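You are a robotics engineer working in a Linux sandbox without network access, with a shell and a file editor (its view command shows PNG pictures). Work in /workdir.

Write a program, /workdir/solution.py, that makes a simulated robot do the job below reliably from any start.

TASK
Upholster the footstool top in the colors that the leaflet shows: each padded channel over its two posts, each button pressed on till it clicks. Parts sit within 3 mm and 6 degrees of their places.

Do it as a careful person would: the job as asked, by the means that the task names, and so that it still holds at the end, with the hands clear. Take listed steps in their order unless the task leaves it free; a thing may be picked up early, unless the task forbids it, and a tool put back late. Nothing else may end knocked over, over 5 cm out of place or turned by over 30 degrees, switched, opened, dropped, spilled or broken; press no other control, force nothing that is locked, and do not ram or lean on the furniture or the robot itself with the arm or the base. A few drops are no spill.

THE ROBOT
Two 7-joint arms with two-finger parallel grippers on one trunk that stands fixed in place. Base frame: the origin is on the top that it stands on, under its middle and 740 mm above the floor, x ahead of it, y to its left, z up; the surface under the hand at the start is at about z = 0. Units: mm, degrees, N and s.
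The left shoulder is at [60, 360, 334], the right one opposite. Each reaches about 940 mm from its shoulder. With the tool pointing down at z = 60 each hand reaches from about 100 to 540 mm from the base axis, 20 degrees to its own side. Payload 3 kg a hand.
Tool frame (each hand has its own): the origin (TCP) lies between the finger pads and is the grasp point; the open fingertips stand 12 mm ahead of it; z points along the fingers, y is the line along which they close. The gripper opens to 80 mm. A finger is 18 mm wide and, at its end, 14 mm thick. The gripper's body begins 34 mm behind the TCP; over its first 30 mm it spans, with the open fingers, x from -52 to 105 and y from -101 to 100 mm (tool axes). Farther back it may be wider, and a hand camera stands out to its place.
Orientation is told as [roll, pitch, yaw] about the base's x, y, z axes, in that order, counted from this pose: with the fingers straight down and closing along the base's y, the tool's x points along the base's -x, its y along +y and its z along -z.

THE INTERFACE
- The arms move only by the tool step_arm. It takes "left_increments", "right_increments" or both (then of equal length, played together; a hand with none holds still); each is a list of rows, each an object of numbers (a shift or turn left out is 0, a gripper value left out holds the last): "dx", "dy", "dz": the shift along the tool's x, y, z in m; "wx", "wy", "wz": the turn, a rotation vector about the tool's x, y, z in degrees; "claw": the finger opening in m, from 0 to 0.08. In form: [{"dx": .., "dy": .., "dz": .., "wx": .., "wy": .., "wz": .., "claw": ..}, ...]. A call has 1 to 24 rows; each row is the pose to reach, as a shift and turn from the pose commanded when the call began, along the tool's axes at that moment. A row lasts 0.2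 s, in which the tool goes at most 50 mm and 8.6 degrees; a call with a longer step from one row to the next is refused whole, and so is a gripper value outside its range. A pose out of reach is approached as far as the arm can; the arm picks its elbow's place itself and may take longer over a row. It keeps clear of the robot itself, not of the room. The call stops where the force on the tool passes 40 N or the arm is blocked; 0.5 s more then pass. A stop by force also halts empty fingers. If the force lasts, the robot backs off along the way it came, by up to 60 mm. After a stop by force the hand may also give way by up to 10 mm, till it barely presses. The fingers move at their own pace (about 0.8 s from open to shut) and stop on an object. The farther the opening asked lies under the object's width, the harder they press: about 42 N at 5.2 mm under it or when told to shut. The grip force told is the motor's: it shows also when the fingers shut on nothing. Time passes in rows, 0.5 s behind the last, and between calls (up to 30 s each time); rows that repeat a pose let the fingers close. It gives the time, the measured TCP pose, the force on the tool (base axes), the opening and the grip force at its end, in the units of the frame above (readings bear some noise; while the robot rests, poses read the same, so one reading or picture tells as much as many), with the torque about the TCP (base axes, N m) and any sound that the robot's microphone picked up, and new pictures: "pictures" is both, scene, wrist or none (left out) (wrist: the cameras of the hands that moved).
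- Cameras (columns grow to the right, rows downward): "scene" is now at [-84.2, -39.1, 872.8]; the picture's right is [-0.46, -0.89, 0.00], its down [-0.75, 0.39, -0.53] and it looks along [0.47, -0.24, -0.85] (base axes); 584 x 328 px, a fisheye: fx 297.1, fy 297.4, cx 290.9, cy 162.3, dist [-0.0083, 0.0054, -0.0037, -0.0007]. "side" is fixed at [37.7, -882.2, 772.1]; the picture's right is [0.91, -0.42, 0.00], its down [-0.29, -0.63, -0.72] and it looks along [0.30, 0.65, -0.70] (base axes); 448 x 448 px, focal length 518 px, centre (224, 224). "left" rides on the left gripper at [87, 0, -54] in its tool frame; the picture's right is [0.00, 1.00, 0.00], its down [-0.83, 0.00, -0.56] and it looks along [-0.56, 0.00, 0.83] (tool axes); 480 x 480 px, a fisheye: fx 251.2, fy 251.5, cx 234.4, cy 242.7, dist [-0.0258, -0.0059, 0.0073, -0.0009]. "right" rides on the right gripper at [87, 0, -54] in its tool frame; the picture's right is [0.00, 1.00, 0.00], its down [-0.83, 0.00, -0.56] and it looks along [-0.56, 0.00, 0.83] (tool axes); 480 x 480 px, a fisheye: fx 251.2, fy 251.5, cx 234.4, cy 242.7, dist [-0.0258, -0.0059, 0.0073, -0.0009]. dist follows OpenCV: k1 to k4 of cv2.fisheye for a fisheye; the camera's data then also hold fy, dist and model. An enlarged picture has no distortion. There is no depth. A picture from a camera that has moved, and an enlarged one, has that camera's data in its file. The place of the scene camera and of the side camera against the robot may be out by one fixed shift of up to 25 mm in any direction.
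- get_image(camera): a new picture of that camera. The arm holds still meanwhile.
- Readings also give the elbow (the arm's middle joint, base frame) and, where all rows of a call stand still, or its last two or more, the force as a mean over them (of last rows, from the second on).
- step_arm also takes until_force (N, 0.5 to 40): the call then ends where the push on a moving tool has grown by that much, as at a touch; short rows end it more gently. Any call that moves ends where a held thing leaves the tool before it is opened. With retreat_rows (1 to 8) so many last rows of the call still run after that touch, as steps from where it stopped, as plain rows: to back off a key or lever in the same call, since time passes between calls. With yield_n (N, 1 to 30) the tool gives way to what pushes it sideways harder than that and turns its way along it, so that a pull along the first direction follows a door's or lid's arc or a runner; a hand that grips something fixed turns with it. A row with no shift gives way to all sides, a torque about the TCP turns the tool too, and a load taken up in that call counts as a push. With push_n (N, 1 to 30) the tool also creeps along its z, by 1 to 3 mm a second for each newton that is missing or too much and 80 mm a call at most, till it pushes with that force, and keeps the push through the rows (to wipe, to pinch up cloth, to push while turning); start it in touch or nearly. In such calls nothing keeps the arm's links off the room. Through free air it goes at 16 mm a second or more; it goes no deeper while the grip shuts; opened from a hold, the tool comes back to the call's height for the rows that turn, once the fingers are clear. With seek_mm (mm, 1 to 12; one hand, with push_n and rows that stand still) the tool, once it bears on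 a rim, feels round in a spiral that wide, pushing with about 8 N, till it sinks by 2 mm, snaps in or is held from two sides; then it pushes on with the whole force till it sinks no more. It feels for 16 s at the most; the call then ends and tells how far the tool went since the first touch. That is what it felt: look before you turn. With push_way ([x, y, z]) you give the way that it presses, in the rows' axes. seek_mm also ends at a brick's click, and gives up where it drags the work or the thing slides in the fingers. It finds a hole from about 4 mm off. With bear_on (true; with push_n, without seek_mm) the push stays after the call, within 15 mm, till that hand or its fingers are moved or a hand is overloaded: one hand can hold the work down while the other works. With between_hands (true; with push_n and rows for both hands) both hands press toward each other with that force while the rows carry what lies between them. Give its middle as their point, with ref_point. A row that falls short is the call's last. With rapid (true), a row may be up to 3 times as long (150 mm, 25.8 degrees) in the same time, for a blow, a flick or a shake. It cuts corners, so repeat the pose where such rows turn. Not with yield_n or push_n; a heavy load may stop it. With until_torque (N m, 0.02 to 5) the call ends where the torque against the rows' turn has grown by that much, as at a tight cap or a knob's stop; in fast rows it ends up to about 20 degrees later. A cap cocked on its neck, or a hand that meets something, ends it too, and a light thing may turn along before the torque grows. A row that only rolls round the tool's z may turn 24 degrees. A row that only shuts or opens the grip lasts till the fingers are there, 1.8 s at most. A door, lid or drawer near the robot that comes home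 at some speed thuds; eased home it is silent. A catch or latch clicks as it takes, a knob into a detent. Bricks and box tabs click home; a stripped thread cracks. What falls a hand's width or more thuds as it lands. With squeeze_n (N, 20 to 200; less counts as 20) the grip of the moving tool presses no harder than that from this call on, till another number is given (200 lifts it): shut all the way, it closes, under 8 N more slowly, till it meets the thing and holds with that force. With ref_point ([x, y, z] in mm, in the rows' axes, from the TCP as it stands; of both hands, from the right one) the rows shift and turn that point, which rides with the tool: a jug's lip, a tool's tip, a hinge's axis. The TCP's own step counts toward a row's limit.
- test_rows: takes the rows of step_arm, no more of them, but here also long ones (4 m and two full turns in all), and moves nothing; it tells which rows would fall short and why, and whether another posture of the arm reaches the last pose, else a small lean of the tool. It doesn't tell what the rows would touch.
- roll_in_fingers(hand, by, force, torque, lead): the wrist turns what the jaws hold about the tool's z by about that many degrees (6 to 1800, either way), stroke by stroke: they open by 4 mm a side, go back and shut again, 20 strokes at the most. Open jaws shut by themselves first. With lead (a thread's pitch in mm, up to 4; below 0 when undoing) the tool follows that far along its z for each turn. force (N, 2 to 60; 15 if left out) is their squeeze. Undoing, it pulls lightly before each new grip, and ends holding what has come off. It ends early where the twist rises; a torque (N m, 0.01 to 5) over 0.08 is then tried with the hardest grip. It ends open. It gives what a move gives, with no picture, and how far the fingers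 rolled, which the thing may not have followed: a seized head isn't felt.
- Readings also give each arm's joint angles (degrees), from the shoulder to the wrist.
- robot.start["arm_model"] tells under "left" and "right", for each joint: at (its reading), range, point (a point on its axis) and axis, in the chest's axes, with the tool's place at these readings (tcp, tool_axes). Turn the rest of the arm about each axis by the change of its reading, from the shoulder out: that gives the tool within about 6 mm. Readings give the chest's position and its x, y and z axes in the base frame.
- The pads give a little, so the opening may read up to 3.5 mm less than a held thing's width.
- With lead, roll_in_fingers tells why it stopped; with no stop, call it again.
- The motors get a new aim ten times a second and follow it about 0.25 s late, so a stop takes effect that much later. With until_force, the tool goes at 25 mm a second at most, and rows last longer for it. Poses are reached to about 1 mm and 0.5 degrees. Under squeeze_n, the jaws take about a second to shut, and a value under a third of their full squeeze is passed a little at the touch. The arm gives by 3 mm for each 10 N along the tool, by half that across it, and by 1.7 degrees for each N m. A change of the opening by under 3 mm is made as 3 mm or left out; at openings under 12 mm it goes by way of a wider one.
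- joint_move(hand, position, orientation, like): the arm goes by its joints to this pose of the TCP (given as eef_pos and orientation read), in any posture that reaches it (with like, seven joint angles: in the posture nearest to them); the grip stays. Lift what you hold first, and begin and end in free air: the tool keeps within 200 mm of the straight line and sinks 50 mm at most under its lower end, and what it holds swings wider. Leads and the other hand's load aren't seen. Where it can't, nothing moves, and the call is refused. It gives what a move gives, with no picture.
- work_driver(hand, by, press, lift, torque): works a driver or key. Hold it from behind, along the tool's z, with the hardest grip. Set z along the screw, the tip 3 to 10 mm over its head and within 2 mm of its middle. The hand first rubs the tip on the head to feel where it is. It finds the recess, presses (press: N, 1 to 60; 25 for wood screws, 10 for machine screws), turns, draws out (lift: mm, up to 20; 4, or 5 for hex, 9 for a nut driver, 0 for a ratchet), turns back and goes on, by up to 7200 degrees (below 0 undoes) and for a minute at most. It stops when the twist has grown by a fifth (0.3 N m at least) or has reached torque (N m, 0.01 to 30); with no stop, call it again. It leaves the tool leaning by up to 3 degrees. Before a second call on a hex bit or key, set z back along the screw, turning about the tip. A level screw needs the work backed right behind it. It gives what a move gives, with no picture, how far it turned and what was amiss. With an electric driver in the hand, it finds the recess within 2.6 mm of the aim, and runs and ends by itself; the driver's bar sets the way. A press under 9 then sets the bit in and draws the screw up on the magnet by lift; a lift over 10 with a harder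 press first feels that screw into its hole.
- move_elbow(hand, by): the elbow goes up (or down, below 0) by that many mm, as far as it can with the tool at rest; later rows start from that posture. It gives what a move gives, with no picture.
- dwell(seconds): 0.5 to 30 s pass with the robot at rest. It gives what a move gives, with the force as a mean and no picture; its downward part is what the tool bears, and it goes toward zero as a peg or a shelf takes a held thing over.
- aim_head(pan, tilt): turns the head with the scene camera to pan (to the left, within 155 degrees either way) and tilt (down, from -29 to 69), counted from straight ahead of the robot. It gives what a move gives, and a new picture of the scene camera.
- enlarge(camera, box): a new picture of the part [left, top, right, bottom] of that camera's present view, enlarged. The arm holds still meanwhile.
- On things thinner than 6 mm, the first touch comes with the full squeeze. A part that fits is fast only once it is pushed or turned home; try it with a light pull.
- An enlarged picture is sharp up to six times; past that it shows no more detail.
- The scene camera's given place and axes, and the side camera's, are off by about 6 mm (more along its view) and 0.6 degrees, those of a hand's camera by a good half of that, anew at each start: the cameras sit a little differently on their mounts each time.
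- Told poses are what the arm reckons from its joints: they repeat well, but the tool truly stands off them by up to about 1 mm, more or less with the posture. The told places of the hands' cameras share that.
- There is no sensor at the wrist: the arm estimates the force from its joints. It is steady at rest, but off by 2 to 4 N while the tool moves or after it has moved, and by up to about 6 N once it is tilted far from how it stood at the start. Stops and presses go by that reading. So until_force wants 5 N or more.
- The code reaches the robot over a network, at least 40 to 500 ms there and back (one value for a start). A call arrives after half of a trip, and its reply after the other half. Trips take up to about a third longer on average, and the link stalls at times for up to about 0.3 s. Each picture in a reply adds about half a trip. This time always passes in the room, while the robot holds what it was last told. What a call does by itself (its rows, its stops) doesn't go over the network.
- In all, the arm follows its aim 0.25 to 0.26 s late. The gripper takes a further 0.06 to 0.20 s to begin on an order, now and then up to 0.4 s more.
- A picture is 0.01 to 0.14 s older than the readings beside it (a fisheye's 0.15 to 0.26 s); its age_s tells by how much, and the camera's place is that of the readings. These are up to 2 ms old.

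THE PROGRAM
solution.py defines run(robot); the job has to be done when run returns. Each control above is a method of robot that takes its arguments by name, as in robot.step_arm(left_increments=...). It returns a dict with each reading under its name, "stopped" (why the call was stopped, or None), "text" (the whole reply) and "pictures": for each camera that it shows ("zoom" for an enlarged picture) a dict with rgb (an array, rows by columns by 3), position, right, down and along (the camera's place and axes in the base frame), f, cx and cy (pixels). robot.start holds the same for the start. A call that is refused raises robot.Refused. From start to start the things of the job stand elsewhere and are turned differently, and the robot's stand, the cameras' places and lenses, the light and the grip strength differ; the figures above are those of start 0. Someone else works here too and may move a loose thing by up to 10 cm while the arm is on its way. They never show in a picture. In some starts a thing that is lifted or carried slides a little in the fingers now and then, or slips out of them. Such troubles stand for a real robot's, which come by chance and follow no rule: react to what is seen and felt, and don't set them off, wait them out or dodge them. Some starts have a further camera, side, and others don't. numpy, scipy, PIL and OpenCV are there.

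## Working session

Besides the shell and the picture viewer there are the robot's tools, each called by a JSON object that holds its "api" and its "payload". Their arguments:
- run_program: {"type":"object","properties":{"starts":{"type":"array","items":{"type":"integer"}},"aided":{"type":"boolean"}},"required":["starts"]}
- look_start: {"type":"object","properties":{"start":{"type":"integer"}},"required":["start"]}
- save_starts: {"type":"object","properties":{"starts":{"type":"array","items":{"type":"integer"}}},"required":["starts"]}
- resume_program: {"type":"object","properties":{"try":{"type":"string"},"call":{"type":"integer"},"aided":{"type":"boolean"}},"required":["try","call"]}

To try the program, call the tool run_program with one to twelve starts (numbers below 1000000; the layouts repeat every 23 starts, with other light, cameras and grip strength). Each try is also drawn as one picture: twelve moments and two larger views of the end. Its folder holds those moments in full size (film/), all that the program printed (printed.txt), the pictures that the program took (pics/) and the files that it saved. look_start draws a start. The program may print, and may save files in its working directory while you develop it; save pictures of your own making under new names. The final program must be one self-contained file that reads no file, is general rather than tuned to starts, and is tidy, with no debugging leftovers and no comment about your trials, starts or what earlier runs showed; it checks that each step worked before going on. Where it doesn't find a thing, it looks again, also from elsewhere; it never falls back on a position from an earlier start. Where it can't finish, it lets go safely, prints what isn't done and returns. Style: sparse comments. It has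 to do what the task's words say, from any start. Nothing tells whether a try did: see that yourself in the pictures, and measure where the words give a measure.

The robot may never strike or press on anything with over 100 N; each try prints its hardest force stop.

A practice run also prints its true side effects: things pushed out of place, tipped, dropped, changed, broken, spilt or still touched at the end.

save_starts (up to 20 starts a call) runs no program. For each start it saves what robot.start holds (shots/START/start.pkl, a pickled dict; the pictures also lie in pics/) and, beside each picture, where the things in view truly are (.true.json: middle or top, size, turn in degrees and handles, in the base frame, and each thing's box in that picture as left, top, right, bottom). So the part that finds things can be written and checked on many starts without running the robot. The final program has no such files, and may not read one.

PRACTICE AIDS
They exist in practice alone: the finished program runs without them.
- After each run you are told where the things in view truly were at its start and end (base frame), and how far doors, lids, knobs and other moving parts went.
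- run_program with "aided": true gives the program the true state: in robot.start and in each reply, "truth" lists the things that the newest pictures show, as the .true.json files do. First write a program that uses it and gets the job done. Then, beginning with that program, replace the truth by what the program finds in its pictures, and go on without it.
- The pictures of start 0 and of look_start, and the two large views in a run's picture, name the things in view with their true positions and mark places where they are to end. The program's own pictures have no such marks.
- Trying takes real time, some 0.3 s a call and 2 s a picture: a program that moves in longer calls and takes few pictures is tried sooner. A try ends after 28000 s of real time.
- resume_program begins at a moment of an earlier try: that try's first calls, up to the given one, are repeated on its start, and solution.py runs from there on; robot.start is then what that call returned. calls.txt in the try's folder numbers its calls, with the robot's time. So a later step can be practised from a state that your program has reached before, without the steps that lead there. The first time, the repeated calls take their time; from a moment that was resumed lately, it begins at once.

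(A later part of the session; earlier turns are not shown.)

{"api": "run_program", "payload": {"starts": [47,43]}}

```text
start 47: the program ran to its end; ended at 1205 s after 780 calls; force stops 2, the hardest at 40 N; side effects: none; picture: runs/018_start47/film.png
truly, at the start (base frame, mm): footstool board middle [333.0, -103.0, 25.0], turned -16.0 degrees; padded channel middle [315.0, 86.0, 16.0], turned -87.0 degrees; padded channel middle [484.0, 180.0, 16.0], turned 78.0 degrees; padded channel middle [302.0, -375.0, 16.0], turned 87.0 degrees; padded channel middle [368.0, -282.0, 16.0], turned -88.0 degrees; covered button middle [295.0, 179.0, 7.0], turned -88.0 degrees; covered button middle [234.0, 258.0, 7.0], turned -178.0 degrees; covered button middle [357.0, 293.0, 7.0], turned -20.0 degrees; covered button middle [472.0, 302.0, 7.0], turned 173.0 degrees; covered button middle [408.0, -512.0, 7.0], turned -47.0 degrees; covered button middle [470.0, -427.0, 7.0], turned 150.0 degrees; covered button middle [213.0, -524.0, 7.0], turned -101.0 degrees; covered button middle [113.0, -157.0, 7.0], turned 97.0 degrees; leaflet middle [609.0, -164.0, 133.0], turned -93.0 degrees; wiring chart middle [861.0, -100.0, 195.0], turned 90.0 degrees
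truly, at the end (base frame, mm): footstool board middle [332.0, -103.0, 25.0], turned -16.0 degrees; padded channel middle [249.0, -80.0, 30.0], turned -16.0 degrees; padded channel middle [305.0, -96.0, 30.0], turned 165.0 degrees; padded channel middle [495.0, 133.0, 16.0], turned 32.0 degrees; padded channel middle [371.0, -16.0, 48.0], turned -166.0 degrees; covered button middle [239.0, -121.0, 50.0], turned 86.0 degrees; covered button middle [261.0, -40.0, 50.0], turned 100.0 degrees; covered button middle [293.0, -137.0, 50.0], turned -32.0 degrees; covered button middle [316.0, -56.0, 50.0], turned 166.0 degrees; covered button middle [408.0, -512.0, 7.0], turned -47.0 degrees; covered button middle [470.0, -427.0, 7.0], turned 150.0 degrees; covered button middle [213.0, -524.0, 7.0], turned -101.0 degrees; covered button middle [113.0, -157.0, 7.0], turned 97.0 degrees
#106 the right arm has no way there (it found no way there; nothing moved)
#139 the posts do not show
#158 the grey channel slipped out of the fingers
#210 the right arm finds no clear route
#275 no grey channel is in sight
#342 no grey channel is in sight
#402 no grey channel is in sight
#425 the left arm has no way there (it found no way there; nothing moved)
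#467 the orange channel does not go on
#474 something is in the way of the orange channel
#481 something is in the way of the orange channel
#488 something is in the way of the orange channel
#495 the orange channel slipped out of the fingers
#514 the posts do not show
#539 the posts do not show
#563 the orange channel slipped out of the fingers
#608 the cream button does not go on
#630 the left arm has no way there (it found no way there; nothing moved)
#678 the cream button slipped out of the fingers
#780 Not done: channel 3, channel 4, button 5, button 6, button 7, button 8
views 171 cpu 95

start 43: the program ran to its end; ended at 1406 s after 1051 calls; force stops 2, the hardest at 48 N; side effects: none; picture: runs/018_start43/film.png
truly, at the start (base frame, mm): footstool board middle [274.0, -26.0, 25.0], turned -2.0 degrees; padded channel middle [481.0, 404.0, 16.0], turned -118.0 degrees; padded channel middle [423.0, 202.0, 16.0], turned -177.0 degrees; padded channel middle [527.0, -407.0, 16.0], turned 6.0 degrees; padded channel middle [289.0, -340.0, 16.0], turned 21.0 degrees; covered button middle [542.0, 261.0, 7.0], turned -89.0 degrees; covered button middle [361.0, 123.0, 7.0], turned 12.0 degrees; covered button middle [342.0, 446.0, 7.0], turned 126.0 degrees; covered button middle [341.0, 239.0, 7.0], turned 80.0 degrees; covered button middle [433.0, -246.0, 7.0], turned 77.0 degrees; covered button middle [446.0, -98.0, 7.0], turned -38.0 degrees; covered button middle [438.0, -348.0, 7.0], turned 45.0 degrees; covered button middle [286.0, -169.0, 7.0], turned 53.0 degrees; leaflet middle [616.0, -2.0, 133.0], turned -89.0 degrees; wiring chart middle [861.0, 0.0, 195.0], turned 90.0 degrees
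truly, at the end (base frame, mm): footstool board middle [273.0, -28.0, 25.0], turned -3.0 degrees; padded channel middle [187.0, -24.0, 30.0], turned 177.0 degrees; padded channel middle [243.0, -27.0, 30.0], turned 177.0 degrees; padded channel middle [300.0, -30.0, 30.0], turned -3.0 degrees; padded channel middle [420.0, -37.0, 27.0], turned -3.0 degrees; covered button middle [185.0, -66.0, 50.0], turned -150.0 degrees; covered button middle [190.0, 18.0, 50.0], turned -20.0 degrees; covered button middle [246.0, 15.0, 50.0], turned 38.0 degrees; covered button middle [242.0, -69.0, 50.0], turned 14.0 degrees; covered button middle [298.0, -72.0, 50.0], turned 114.0 degrees; covered button middle [451.0, -99.0, 7.0], turned -38.0 degrees; covered button middle [374.0, -5.0, 21.0], turned 70.0 degrees; covered button middle [355.0, -75.0, 50.0], turned 61.0 degrees
#139 the grey channel does not go on
#185 the grey channel does not go on
#231 the grey channel does not go on
#341 no orange channel is in sight
#416 the right arm has no way there (it found no way there; nothing moved)
#417 the right arm has no way there (it found no way there; nothing moved)
#462 the cream button is not where it was
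#592 the orange button does not go on
#644 the hand does not get down to the teal button
#651 the teal button is not where it was
#699 the teal button is not where it was
#718 the teal button is not where it was
#737 the teal button is not where it was
#747 the teal button is not where it was
#766 the teal button is not where it was
#785 the teal button is not where it was
#811 the teal button is not where it was
#833 the teal button is not where it was
#923 the grey button does not go on
#954 the grey button does not settle over its place
#1005 the grey button does not click
#1015 the grey button is not where it was
#1022 no hand gets at the grey button
#1031 no hand gets at the grey button
#1039 no hand gets at the grey button
#1049 no hand gets at the grey button
#1051 Not done: button 6, button 8
views 247 cpu 118
```

```bash
cd /workdir && sed -n 1,135p runs/018_start47/trace.txt | cut -c1-190
```

```text
   3    2.9  view 0 (607.9 -65.2 409.8 y-0.0 t0.1)
   4    2.9  view 1 (401.3 -486.8 409.9 y-0.0 t0.0)
   8    9.9  view 2 (259.9 -40.5 409.9 y21.9 t5.1)
  11   17.0   view 3 (335.5 -106.1 134.8 y-92.5 t0.1)
  14   20.9   view 4 (335.1 -105.8 134.5 y-24.2 t0.0)
  17   24.6   view 5 (335.1 -105.8 134.7 y44.5 t0.1)
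  17   24.6  calibrate -> (-0.5 -3.7 6.3 y0.1 t0.4)(331.9 -104.2 0.0 y-16.2 t0.0)
  23   39.0   view 6 (331.8 -104.3 134.5 y164.5 t0.1)
  26   42.8   view 7 (331.6 -104.3 134.2 y96.1 t0.2)
  29   46.6   view 8 (331.5 -104.1 134.5 y27.3 t0.1)
  29   46.6  calibrate -> (4.2 -7.1 7.3 y-0.2 t1.4)(331.3 -104.1 0.0 y-16.3 t0.0)
  32   51.6  view 9 (398.0 -251.8 239.7 y-23.6 t15.1)
  32   51.6 get_bearings -> [(514.2 -157.6 0.0 y-93.5 t0.0) (739.3 -171.4 0.0 y-89.4 t0.0) (331.3 -104.1 0.0 y-16.3 t0.0)](['teal', 'cream', 'grey', 'orange'], ['cream', 'cream', 'orange', '
  32   51.6 lay_channel 0
  32   51.6  pick right teal channel(314.1 84.3 0.0 y94.1 t0.0)0.39 grip0/0/0 way0.1(314.1 84.3 31.0 y4.1 t0.0)[0.0, 0.0, 50.0][60.0, 17.0, 0.0, 135.0, 0.0, 28.0, 56.0]
  33   55.2   enter right way0.1(314.1 84.3 31.0 y4.1 t0.0)[0.0, 0.0, 50.0][60.0, 17.0, 0.0, 135.0, 0.0, 28.0, 56.0]
  37   58.6    view 10 (314.0 84.7 105.8 y4.0 t0.2)
  37   58.6   sight -> teal channel(313.0 86.1 0.0 y93.2 t0.0)2.50
  39   61.1    view 11 (313.3 86.0 55.6 y3.5 t0.2)
  39   61.1   sight -> teal channel(311.0 86.1 0.0 y93.2 t0.0)2.50
  42   65.2   view 12 (310.5 86.2 31.2 y3.0 t0.4)
  42   65.2   check_load -> Trueteal channel(0.2 -0.0 31.2 y90.0 t0.0)1.00
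  43   67.3  thread right (-84.0 0.0 14.0 y-0.0 t0.0)
  43   67.3   enter right way0.4(250.7 -80.4 45.2 y73.7 t0.0)[0.0, 0.0, 50.0][56.0, -8.0, 0.0, 167.0, -0.0, 20.0, -18.0]
  47   71.1   view 13 (250.7 -80.4 120.0 y73.8 t0.1)
  47   71.1   check_load -> Trueteal channel(0.2 0.2 31.2 y90.1 t0.0)1.00
  47   71.1   check_board -> True(330.4 -104.5 0.3 y-17.1 t0.0)
  49   73.3   view 14 (250.1 -79.6 89.4 y72.8 t0.1)
  49   73.3   check_load -> Trueteal channel(0.2 0.2 31.2 y90.1 t0.0)1.00
  49   73.3   check_board -> True(330.1 -105.8 -0.3 y-16.8 t0.0)
  51   76.2      ! step_arm stopped in row 5 (right hand): the force on the tool changed by as muc None [249.7, -81.2, 77.7] [2.0, -1.0, -1.0]
  53   77.7   view 15 (249.2 -81.7 88.8 y73.3 t0.1)
  53   77.7   check_load -> Trueteal channel(0.2 0.2 31.2 y90.1 t0.0)1.00
  53   77.7   check_board -> True(329.7 -105.9 -0.2 y-16.5 t0.0)
  55   80.6      ! step_arm stopped in row 5 (right hand): the force on the tool changed by as muc None [249.1, -80.1, 78.1] [2.0, -0.0, -1.0]
  57   82.0   view 16 (250.7 -79.7 89.7 y73.4 t0.2)
  57   82.0   check_load -> Trueteal channel(-0.1 0.2 31.2 y90.1 t0.0)1.00
  57   82.0   check_board -> True(330.4 -105.5 -0.2 y-16.5 t0.0)
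  59   86.6      ! step_arm stopped in row 13 (right hand): the force on the tool changed by as mu None [249.7, -83.5, 45.4] [3.0, -0.0, -0.0]
  60   87.8   release -> teal channel(249.4 -83.4 14.2 y-16.2 t0.3)1.00
  62   90.0  view 17 (249.7 -84.2 115.2 y73.5 t0.0)
  62   90.0  check_board -> True(330.4 -105.0 1.0 y-16.3 t0.0)
  62   90.0 lay_channel 1
  62   90.0  pick right cream channel(485.5 178.9 0.0 y78.1 t0.0)0.47 grip0/0/0 way0.1(485.5 178.9 31.0 y-11.9 t0.0)[0.0, 0.0, 50.0][52.0, 40.0, -0.0, 94.0, 0.0, 46.0, 64.0]
  62   90.0   enter right way0.1(485.5 178.9 31.0 y-11.9 t0.0)[0.0, 0.0, 50.0][52.0, 40.0, -0.0, 94.0, 0.0, 46.0, 64.0]
  66   94.7    view 18 (485.1 179.5 105.5 y-11.9 t0.1)
  66   94.7   sight -> cream channel(482.6 180.4 0.0 y77.6 t0.0)2.50
  68   97.3    view 19 (482.8 179.9 55.8 y-12.4 t0.3)
  68   97.3   sight -> cream channel(481.2 180.9 0.0 y77.4 t0.0)2.50
  71  101.5   view 20 (481.5 180.7 31.7 y-12.4 t0.2)
  71  101.5   check_load -> Truecream channel(0.7 0.2 31.1 y90.1 t0.5)1.00
  72  103.6  thread right (-28.0 0.0 14.0 y-0.0 t0.0)
  72  103.6   enter right way0.2(304.0 -96.2 46.1 y73.8 t0.5)[0.0, 0.0, 50.0][47.0, -5.0, -0.0, 163.0, -1.0, 22.0, -26.0]
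  76  107.8   view 21 (303.8 -95.8 120.4 y73.8 t0.5)
  76  107.8   check_load -> Truecream channel(1.0 0.1 31.0 y89.9 t0.6)1.00
  76  107.8   check_board -> True(331.7 -103.0 0.4 y-17.1 t0.0)
  78  109.9   view 22 (305.4 -93.6 89.7 y72.9 t0.5)
  78  109.9   check_load -> Truecream channel(1.0 0.2 30.9 y90.1 t0.7)1.00
  78  109.9   check_board -> True(330.9 -105.3 -0.6 y-16.4 t0.0)
  80  111.5   view 23 (305.2 -95.9 88.6 y73.5 t0.5)
  80  111.5   check_load -> Truecream channel(1.0 0.2 30.9 y90.1 t0.7)1.00
  80  111.5   check_board -> True(330.6 -105.0 -0.6 y-16.1 t0.0)
  82  114.4      ! step_arm stopped in row 5 (right hand): the force on the tool changed by as muc None [305.0, -95.3, 78.3] [3.0, -1.0, 0.0]
  84  115.8   view 24 (304.2 -96.5 88.5 y73.9 t0.9)
  84  115.8   check_load -> Truecream channel(1.0 0.2 30.8 y90.1 t0.8)1.00
  84  115.8   check_board -> True(330.7 -104.9 -0.4 y-16.0 t0.0)
  86  118.6      ! step_arm stopped in row 5 (right hand): the force on the tool changed by as muc None [305.3, -94.2, 79.6] [2.0, -2.0, 0.0]
  88  119.8   view 25 (305.3 -94.1 88.6 y74.3 t0.7)
  88  119.8   check_load -> Truecream channel(1.0 0.2 30.7 y90.1 t0.8)1.00
  88  119.8   check_board -> True(330.8 -104.9 -0.7 y-15.9 t0.0)
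  90  123.7      ! step_arm stopped in row 10 (right hand): the force on the tool changed by as mu None [304.2, -97.7, 58.3] [2.0, -1.0, 2.0]
  91  125.2   release -> cream channel(303.6 -99.0 27.6 y-15.8 t0.1)1.00
  93  126.6  view 26 (304.1 -98.2 113.9 y74.3 t0.6)
  93  126.6  check_board -> True(330.9 -104.6 0.7 y-16.3 t0.0)
  93  126.6 lay_channel 2
  93  126.6  pick right grey channel(309.3 -376.0 0.0 y87.0 t0.0)0.83 grip0/0/0 way1.3(309.3 -376.0 31.0 y177.0 t0.0)[0.0, 0.0, 50.0][-69.0, 17.0, 77.0, 156.0, 140.0, -26.0, 48.0]
  93  126.6   enter right way1.3(309.3 -376.0 31.0 y177.0 t0.0)[0.0, 0.0, 50.0][-69.0, 17.0, 77.0, 156.0, 140.0, -26.0, 48.0]
  98  133.4    view 27 (309.2 -375.9 106.2 y177.1 t0.1)
  98  133.4   sight -> grey channel(303.1 -374.8 0.0 y86.7 t0.0)2.50
 100  135.9    view 28 (302.8 -375.1 55.4 y176.5 t0.2)
 100  135.9   sight -> grey channel(305.1 -375.3 0.0 y86.7 t0.0)2.50
 103  140.2   view 29 (305.3 -375.2 31.5 y176.9 t0.3)
 103  140.2   check_load -> Truegrey channel(0.2 0.2 30.8 y90.1 t0.6)1.00
 104  142.4  thread right (28.0 0.0 14.0 y-0.0 t0.0)
 104  142.4   enter right way0.2(358.1 -112.0 45.5 y73.8 t0.6)[0.0, 0.0, 50.0][40.0, -1.0, -0.0, 158.0, -1.0, 23.0, -33.0]
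 106  143.9 PRINT the right arm has no way there (it found no way there; nothing moved)
 106  143.9 set_down right
 106  143.9  enter right way0.3(390.5 150.2 30.8 y45.1 t0.6)[0.0, 0.0, 50.0][57.0, 29.0, 0.0, 114.0, 0.0, 38.0, 12.0]
 111  152.6  view 30 (390.9 150.5 105.9 y45.1 t0.5)
 114  157.7  release -> grey channel(390.0 150.7 0.8 y-45.0 t0.5)1.00
 115  159.5 lay_channel 2
 115  159.5  pick left grey channel(390.0 150.7 0.0 y-45.0 t0.0)1.00 grip0/0/0 way0.2(390.0 150.7 31.0 y-135.0 t0.0)[0.0, 0.0, 50.0][32.0, 2.0, -0.0, 158.0, -0.0, 20.0, -103.0]
 116  160.7   enter left way0.2(390.0 150.7 31.0 y-135.0 t0.0)[0.0, 0.0, 50.0][32.0, 2.0, -0.0, 158.0, -0.0, 20.0, -103.0]
 123  171.9    view 31 (389.9 150.5 105.8 y-135.1 t0.2)
 123  171.9   sight -> grey channel(393.4 152.8 0.0 y-45.2 t0.0)2.50
 125  174.3    view 32 (393.6 152.8 56.1 y-135.1 t0.2)
 125  174.3   sight -> grey channel(393.7 153.0 0.0 y-45.3 t0.0)2.50
 128  178.2   view 33 (393.9 153.3 30.9 y-135.1 t0.2)
 128  178.2   check_load -> Truegrey channel(1.1 -0.2 30.9 y89.9 t0.0)1.00
 129  180.3  thread left (28.0 0.0 14.0 y-0.0 t0.0)
 129  180.3   enter left way0.1(357.6 -113.6 45.6 y-106.4 t0.0)[0.0, 0.0, 50.0][58.0, 21.0, -0.0, 125.0, -0.0, 34.0, -49.0]
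 133  183.6   view 34 (357.5 -113.4 120.5 y-106.4 t0.0)
 133  183.6   check_load -> Truegrey channel(0.9 -0.2 31.5 y89.9 t0.4)1.00
 133  183.6   check_board -> True(333.6 -103.4 0.0 y-15.9 t0.0)
 135  185.7   view 35 (360.3 -111.7 90.1 y-105.9 t0.4)
 135  185.7   check_load -> Truegrey channel(0.9 -0.0 31.6 y90.0 t0.5)1.00
 135  185.7   check_board -> True(342.7 -111.8 0.0 y-16.5 t0.0)
 137  187.6   view 36 (369.4 -121.0 89.3 y-106.5 t0.7)
 137  187.6   check_load -> Truegrey channel(1.2 -0.0 31.5 y90.0 t0.4)1.00
 137  187.6   check_board -> True(333.9 -102.0 -2.7 y-15.9 t0.0)
 139  189.6   view 37 (360.9 -109.9 86.6 y-105.9 t0.4)
 139  189.6   check_load -> Truegrey channel(0.9 -0.0 31.6 y90.0 t0.5)1.00
 139  189.6   check_board -> False(373.1 -117.9 0.0 y-15.0 t0.0)
 139  189.6 PRINT the posts do not show
 139  189.6 set_down left
 139  189.6  enter left way0.1(420.7 390.0 31.6 y0.0 t0.5)[0.0, 0.0, 50.0][-5.0, -1.0, 0.0, 163.0, 0.0, 18.0, -5.0]
 144  195.9  view 38 (420.5 390.3 106.7 y-0.1 t0.5)
 147  200.8  release -> grey channel(419.8 390.1 0.3 y-89.6 t0.4)1.00
 148  202.7 lay_channel 2
 148  202.7  pick left grey channel(419.8 390.1 0.0 y-89.6 t0.0)1.00 grip0/0/0 way0.1(419.8 390.1 31.0 y0.4 t0.0)[0.0, 0.0, 50.0][-5.0, -1.0, -0.0, 163.0, -0.0, 18.0, -4.0]
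 148  202.7   enter left way0.1(419.8 390.1 31.0 y0.4 t0.0)[0.0, 0.0, 50.0][-5.0, -1.0, -0.0, 163.0, -0.0, 18.0, -4.0]
 151  203.9    view 39 (419.6 389.6 106.7 y-0.1 t0.5)
 151  203.9   sight -> grey channel(421.2 389.7 0.0 y-89.5 t0.0)2.50
 153  206.4    view 40 (421.2 390.2 56.0 y0.4 t0.3)
 153  206.4   sight -> grey channel(420.7 390.2 0.0 y-89.5 t0.0)2.50
 156  210.8   view 41 (421.0 390.0 30.9 y0.4 t0.4)
 156  210.8   check_load -> Truegrey channel(1.8 -0.1 31.1 y89.8 t0.1)1.00
 157  212.9  thread left (28.0 0.0 14.0 y-0.0 t0.0)
 157  212.9   enter left way0.1(399.8 -126.8 45.1 y-105.1 t0.1)[0.0, 0.0, 50.0][55.0, 25.0, 0.0, 118.0, 0.0, 37.0, -50.0]
 158  215.2 PRINT the grey channel slipped out of the fingers
 158  215.2 lay_channel 2
 158  215.2  scout
 161  218.1   view 42 (444.4 93.2 219.6 y-95.0 t0.1)
 161  218.1  scout
 164  221.4   view 43 (380.2 159.7 292.5 y-98.1 t0.1)
```

View /workdir/runs/018_start47/film.png

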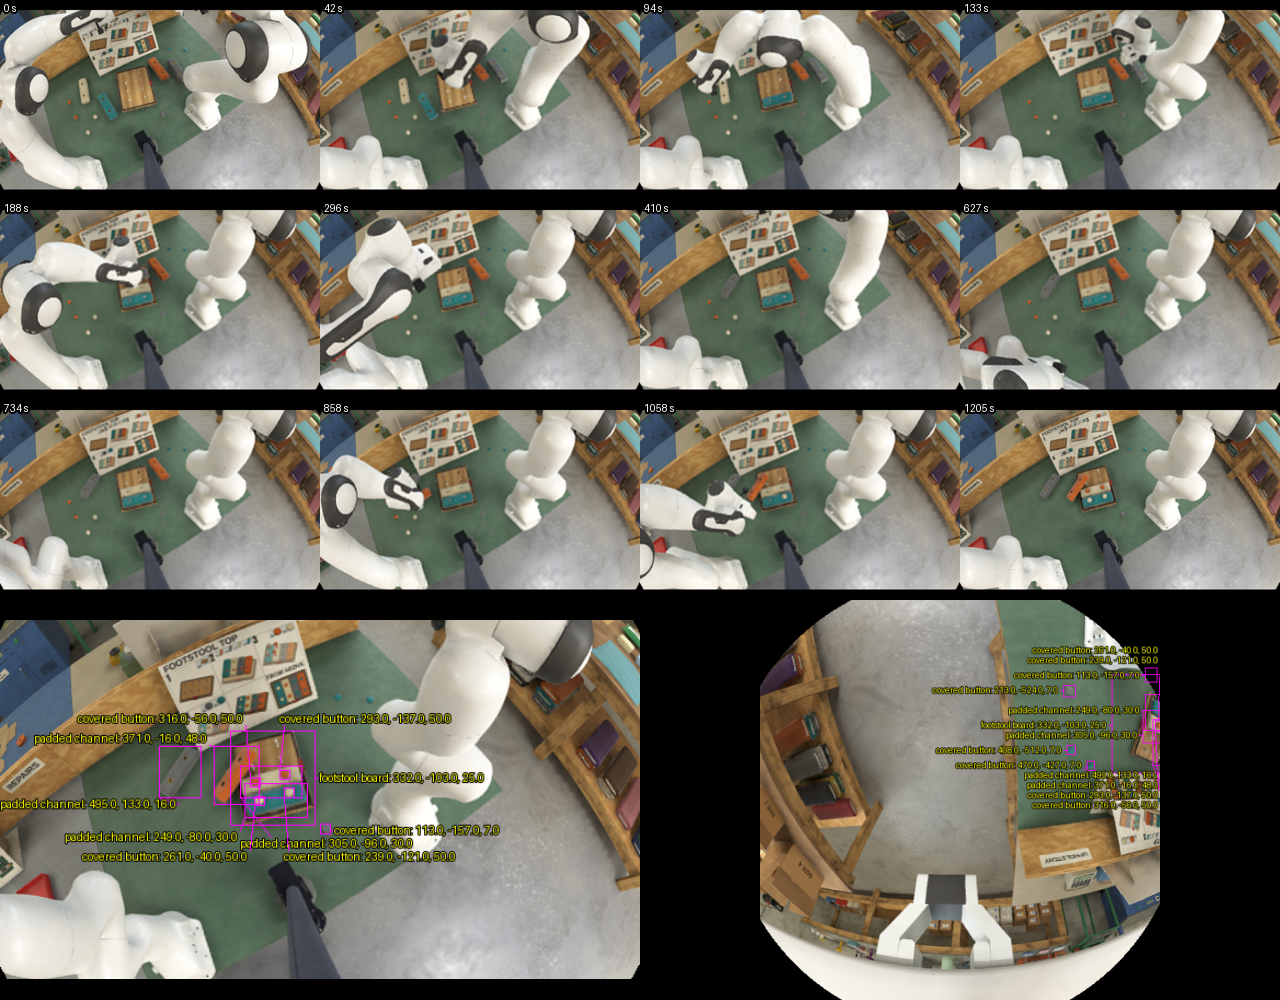

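```bash
cd /workdir; ls; wc -l src/*.py dev/*.py; cat build.sh; cat src/a_core.py
```

```text
build.sh
dev
pics
runs
shots
solution.py
src
start0
v
   248 src/a_core.py
   214 src/a_space.py
   144 src/b_view.py
   321 src/c_find.py
    94 src/d_rig.py
    87 src/e_bench.py
   445 src/f_job.py
    47 dev/base0.py
    39 dev/c1.py
    30 dev/c2.py
    36 dev/cam.py
    45 dev/collect.py
    29 dev/collect2.py
    50 dev/collect3.py
    30 dev/collect4.py
    30 dev/collect5.py
    31 dev/collect6.py
    27 dev/g1.py
    14 dev/g2.py
     3 dev/g3.py
    15 dev/k1.py
    28 dev/kin0.py
    26 dev/ld.py
    54 dev/m1.py
    50 dev/m2.py
    12 dev/m3.py
    38 dev/p1.py
    13 dev/p2.py
    27 dev/p3.py
    22 dev/p4.py
    15 dev/p5.py
    14 dev/p6.py
    15 dev/t1.py
    27 dev/t2.py
    26 dev/t3.py
     6 dev/truth.py
    10 dev/v1.py
    11 dev/v2.py
     3 dev/v3.py
    69 dev/z_log.py
  2445 total
#!/bin/sh
cd /workdir; cat src/[a-y]_*.py > solution.py
[ "$1" = final ] || cat dev/z_log.py >> solution.py
python3 -c "import ast;ast.parse(open('solution.py').read())" && wc -l solution.py
"""Upholsters the footstool top: four padded channels, then eight buttons, in the leaflet's colours."""
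import itertools
import math
from dataclasses import dataclass, replace
from functools import cached_property

import cv2
import numpy as np
from scipy.optimize import least_squares, linear_sum_assignment, minimize
from scipy.spatial.transform import Rotation

# Lengths in mm. The board's x runs across the channels; its tag is on the -y side.
SLOTS = np.array([-84., -28., 28., 84.])
EYELETS = np.array([-41.7, 41.7])
TIP_Z = 50.
POSTS = np.array([(x, y, TIP_Z) for x in SLOTS for y in EYELETS])
SEAT_Z = {'channel': 14., 'button': 43.}
SIZE = {'channel': np.array([54., 170., 32.]), 'button': np.array([26., 26., 14.])}
EYELET_CENTRES = np.array([(0, y, 29.7) for y in EYELETS])
FINGERTIP = 12.
OPENING = {'channel': 62., 'button': 34.}
TURNS = {'channel': (0, 180), 'button': range(0, 360, 6)}
LEAFLET_WIDTH, LEAFLET_SLOPE, LEAFLET_LEAN = 420., 300., 30.
PANEL, PANEL_SCALE = (133.7, 69.3, 0), .484

# Link number, centre (from the right shoulder, all joints at zero), radius.
LINK_BALLS = np.array([
    (0, 0, 0, -180, 60), (0, 0, 0, -130, 62), (0, 0, -25, -75, 62), (0, 0, -30, 0, 62), (0, 0, -75, 0, 60),
    (1, 0, 30, 0, 62), (1, 0, 75, 0, 60), (1, 0, 25, 70, 60), (1, 0, 0, 125, 60), (1, 0, 0, 175, 60),
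    (2, 0, 0, 220, 60), (2, 35, 25, 265, 58), (2, 82, 20, 316, 58), (2, 82, 60, 316, 58),
    (3, 82, -20, 316, 58), (3, 82, -60, 316, 58), (3, 35, -25, 370, 56), (3, 0, 0, 415, 60),
    (4, 0, 0, 475, 60), (4, 0, 45, 520, 50), (4, 0, 80, 565, 36), (4, 0, 88, 605, 36), (4, 0, 90, 645, 40),
    (4, 0, 75, 700, 58), (4, 0, 45, 700, 58),
    (5, 0, 0, 700, 54), (5, -45, 0, 690, 54), (5, -88, 0, 660, 52), (5, -88, 0, 710, 50)], float)
# Centre in the right hand's tool frame, radius. The camera and its stalk come first.
CAMERA_BALLS = [(91, 0, -61, 16), (66, 0, -82, 12), (45, 0, -92, 12)] + [
    (x, y, z, 8) for x in (85, 98) for y in (-8, 8) for z in (-52, -70)]
HAND_BALLS = np.array(
    CAMERA_BALLS + [(0, 0, -125, 46), (0, 0, -160, 46), (0, -62, -127, 28)]
    + [(-44, y, z, 8) for y in (-8, 8) for z in (-52, -61, -70, -79)]
    + [(0, y, -56, 23) for y in np.linspace(-78, 78, 9)]
    + [(0, y, -78, 31) for y in np.linspace(-70, 70, 7)]
    + [(x, y, -46, 12) for x in (-9, 9) for y in (-89, 89)], float)
FINGER_BALLS = np.array([(-3, 7, 5, 7), (3, 7, 5, 7), (0, 7, -5, 8), (0, 13, -16, 11), (0, 18, -28, 12)], float)
PARKED = np.radians([(azimuth, -12, 0, 100, 0, 88, -60) for azimuth in (-70, -125, -25)])

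# Least clearance of the body, of the fingers, from the robot itself and above the table.
TRANSIT, CLOSE = np.array([11, 9, 40, 58]), np.array([0, 0, 38, -2])

rng = np.random.default_rng(0)


class Trouble(Exception):
    """A step did not work; it may be tried again."""


class Slipped(Trouble):
    def __init__(self, part, spot):
        super().__init__(f'the {part} slipped out of the fingers')
        self.part, self.spot = part, spot


def frame(position=(0, 0, 0), yaw=0., pitch=0., roll=0.):
    T = np.eye(4)
    T[:3, :3] = Rotation.from_euler('xyz', [roll, pitch, yaw], degrees=True).as_matrix()
    T[:3, 3] = position
    return T


DOWN = np.diag([-1., 1., -1., 1.])
inverse = np.linalg.inv


def tool(position, yaw, lean=0.):
    return frame(position, yaw, lean) @ DOWN


def shifted(T, by):
    return frame(by) @ T


def backed(T, by):
    return T @ frame((0, 0, -by))


def apply(T, points):
    return np.asarray(points, float) @ T[:3, :3].T + T[:3, 3]


def yaw_of(T):
    return math.degrees(math.atan2(-T[0, 1], T[1, 1]))


def apart(A, B):
    return float(np.linalg.norm(A[:2, 3] - B[:2, 3]))


def grid(xs, ys, z=0.):
    X, Y = np.meshgrid(xs, ys)
    return np.dstack([X, Y, np.full(X.shape, float(z))])


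def block(T, centre, size, rounding=0.):
    """An upright prism with rounded corners in the frame T."""
    return inverse(T @ frame(centre)), np.array(size) / 2, rounding


def distances(blocks, points):
    """Signed distance of each point to each block; blocks along the last axis."""
    T, half, rounding = (np.array(a, np.float32) for a in zip(*blocks))
    local = points.reshape(-1, 3).astype(np.float32) @ T[:, :3, :3].transpose(2, 1, 0).reshape(3, -1)
    local = np.abs(local.reshape(-1, 3, len(T)) + T[:, :3, 3].T) - half.T
    flat = corner(local[:, 0] + rounding, local[:, 1] + rounding) - rounding
    return corner(flat, local[:, 2]).reshape(points.shape[:-1] + (len(T),))


def corner(a, b):
    return np.sqrt(np.maximum(a, 0) ** 2 + np.maximum(b, 0) ** 2) + np.minimum(np.maximum(a, b), 0)


def ball_gaps(a, ra, b, rb):
    a, ra, b, rb = (x.astype(np.float32) for x in (a, ra, b, rb))
    square = (a * a).sum(-1)[..., None] + (b * b).sum(-1)[..., None, :] - 2 * a @ np.swapaxes(b, -1, -2)
    return np.sqrt(np.maximum(square, 0)) - ra[:, None] - rb


MAST = [block(frame(), *shape) for shape in (
    ((0, 0, 20), (104, 104, 60), 52), ((0, 0, 65), (76, 76, 40), 20), ((-27, 0, 97), (186, 60, 26), 6),
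    ((-88, 0, 115), (36, 36, 24), 18), ((-110, 0, 880), (220, 220, 200), 100))] + [
    block(frame((-10, 0, 100), pitch=-12), (0, 0, 400), (50, 44, 800), 22)]
FEET = [block(frame((0, y, 0)), *shape) for shape in (
    ((60, 0, 70), (132, 132, 140), 66), ((0, 0, 45), (170, 140, 90), 40), ((60, 0, 10), (146, 146, 60), 73),
    ((-17, 0, 5), (160, 190, 30), 10)) for y in (-360, 360)]


@dataclass(eq=False)
class Part:
    kind: str
    colour: str
    pose: np.ndarray  # the middle of its underside; in the tool frame while it is held
    score: float = 1.

    def block(self):
        size = SIZE[self.kind]
        return block(self.pose, (0, 0, size[2] / 2), size + 2, 13 if self.kind == 'button' else 8)

    def balls(self):
        if self.kind == 'button':
            return np.array([[*apply(self.pose, (0, 0, 10)), 14]])
        return np.c_[apply(self.pose, grid((-12, 12), np.linspace(-70, 70, 7), 16).reshape(-1, 3)), np.full(14, 17)]

    def __str__(self):
        return f'{self.colour} {self.kind}'


class Arm:
    def __init__(self, name, start):
        model, chest = start['arm_model'][name], np.array(start['chest position'])
        self.name, self.side = name, 1 if name == 'right' else -1
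        self.at = np.radians(model['at'])
        self.low, self.high = np.radians(model['range']).T + np.radians([[4], [-4]])
        self.points = np.array(model['point']) + chest
        self.axes = np.array(model['axis']) / np.linalg.norm(model['axis'], axis=1)[:, None]
        self.cross = np.array([np.cross(np.eye(3), a) for a in self.axes])
        self.flange = frame(np.array(model['tcp']) + chest)
        self.flange[:3, :3] = Rotation.from_matrix(np.array(model['tool_axes']).T).as_matrix()
        self.link = LINK_BALLS[:, 0].astype(int)
        centres = np.c_[self.points[0] + LINK_BALLS[:, 1:4] * [1, self.side, 1], np.ones(len(self.link))]
        self.centres = inverse(self.links(np.zeros((1, 7)))[0, self.link]) @ centres[..., None]
        self.picture = start['pictures'][name]
        self.mount = inverse(tool_reading(start, name)) @ camera_frame(self.picture)
        self.correction, self.mat = frame(), None
        self.held, self.way_out = None, []

    def links(self, q):
        turn = (q - self.at)[..., None, None]
        T = np.zeros(q.shape + (4, 4))
        T[..., :3, :3] = np.eye(3) + np.sin(turn) * self.cross + (1 - np.cos(turn)) * (self.cross @ self.cross)
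        T[..., :3, 3] = self.points - (T[..., :3, :3] @ self.points[..., None])[..., 0]
        T[..., 3, 3] = 1
        for j in range(1, 7):
            T[:, j] = T[:, j - 1] @ T[:, j]
        return T

    def forward(self, q):
        return self.links(q)[:, 6] @ self.flange

    def solve(self, q, goal, steps=40):
        """Damped inverse kinematics from the seeds q; gives the angles and which of them got there."""
        q = np.clip(q, self.low, self.high)
        for _ in range(steps):
            T = self.links(q)
            now = T[:, 6] @ self.flange
            turn = Rotation.from_matrix(goal[..., :3, :3] @ now[:, :3, :3].transpose(0, 2, 1)).as_rotvec()
            error = np.c_[goal[..., :3, 3] - now[:, :3, 3], 200 * turn]
            axes = (T[..., :3, :3] @ self.axes[..., None])[..., 0]
            pivots = (T[..., :3, :3] @ self.points[..., None])[..., 0] + T[..., :3, 3]
            J = np.concatenate([np.cross(axes, now[:, None, :3, 3] - pivots), 200 * axes], 2)
            for _ in range(2):
                step = (J @ np.linalg.solve(J.transpose(0, 2, 1) @ J + 100 * np.eye(6), error[..., None]))[..., 0]
                J = J * ~(((q <= self.low) & (step < 0)) | ((q >= self.high) & (step > 0)))[..., None]
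            q = np.clip(q + step / np.maximum(1, np.abs(step).max(1, keepdims=True) / .4), self.low, self.high)
        return q, np.linalg.norm(error, axis=1) < 1

    def seeds(self, goals, count):
        """For each goal the plain elbow-up posture, then ever less usual ones."""
        away = goals[:, :2, 3] - self.points[0, :2]
        bearing = np.arctan2(away[:, 1], away[:, 0]) * self.side
        yaw = np.arctan2(-goals[:, 0, 1], goals[:, 1, 1]) * self.side
        q = np.tile(np.radians([0, 15, 0, 130, 0, 80, 0.]), (len(goals), count, 1))
        q[..., 0], q[..., 6] = bearing[:, None], (bearing - yaw)[:, None]
        spread = np.linspace(0, 1, count)[:, None] ** .5 * np.radians([50, 20, 50, 20, 130, 40, 90])
        q += spread * rng.standard_normal(q.shape)
        q[..., 6] = (q[..., 6] + math.radians(225)) % math.tau - math.radians(225)
        return q.reshape(-1, 7)

    def strain(self, q):
        """Zero for a plain posture; grows with a swung elbow or wrist and near the ends of the joints."""
        near_end = np.maximum(0, 1 - np.minimum(q - self.low, self.high - q) / math.radians(12))
        bent = np.maximum(0, math.radians(45) - q[:, 3])
        return .5 * np.abs(q[:, 2]) + .4 * np.abs(q[:, 4]) + (near_end ** 2).sum(1) + 3 * bent

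    def riding(self, opening, load=None):
        """Balls in the tool frame that cover the hand, the fingers and the load, in that order."""
        finger = FINGER_BALLS + [0, opening / 2, 0, 0]
        balls = [HAND_BALLS * [1, self.side, 1, 1], finger, finger * [1, -1, 1, 1]]
        return np.vstack(balls + ([load.balls()] if load else []))

    def balls(self, q, riding):
        """For each posture the centres of the balls on the links and on the tool; and their radii."""
        T = self.links(q)
        centres = [(T[:, self.link] @ self.centres)[..., :3, 0], carried(T[:, 6] @ self.flange, riding)]
        return np.concatenate(centres, 1), np.r_[LINK_BALLS[:, 4], riding[:, 3]]


def carried(poses, balls):
    return balls[:, :3] @ np.swapaxes(poses[..., :3, :3], -1, -2) + poses[..., None, :3, 3]


def tool_reading(state, hand):
    roll, pitch, yaw = state[hand + '_orientation']
    return frame(state[hand + '_eef_pos'], yaw, pitch, roll) @ DOWN


def camera_frame(picture):
    T = frame(picture['position'])
    T[:3, :3] = Rotation.from_matrix(np.array([picture[k] for k in ('right', 'down', 'along')]).T).as_matrix()
    return T
```

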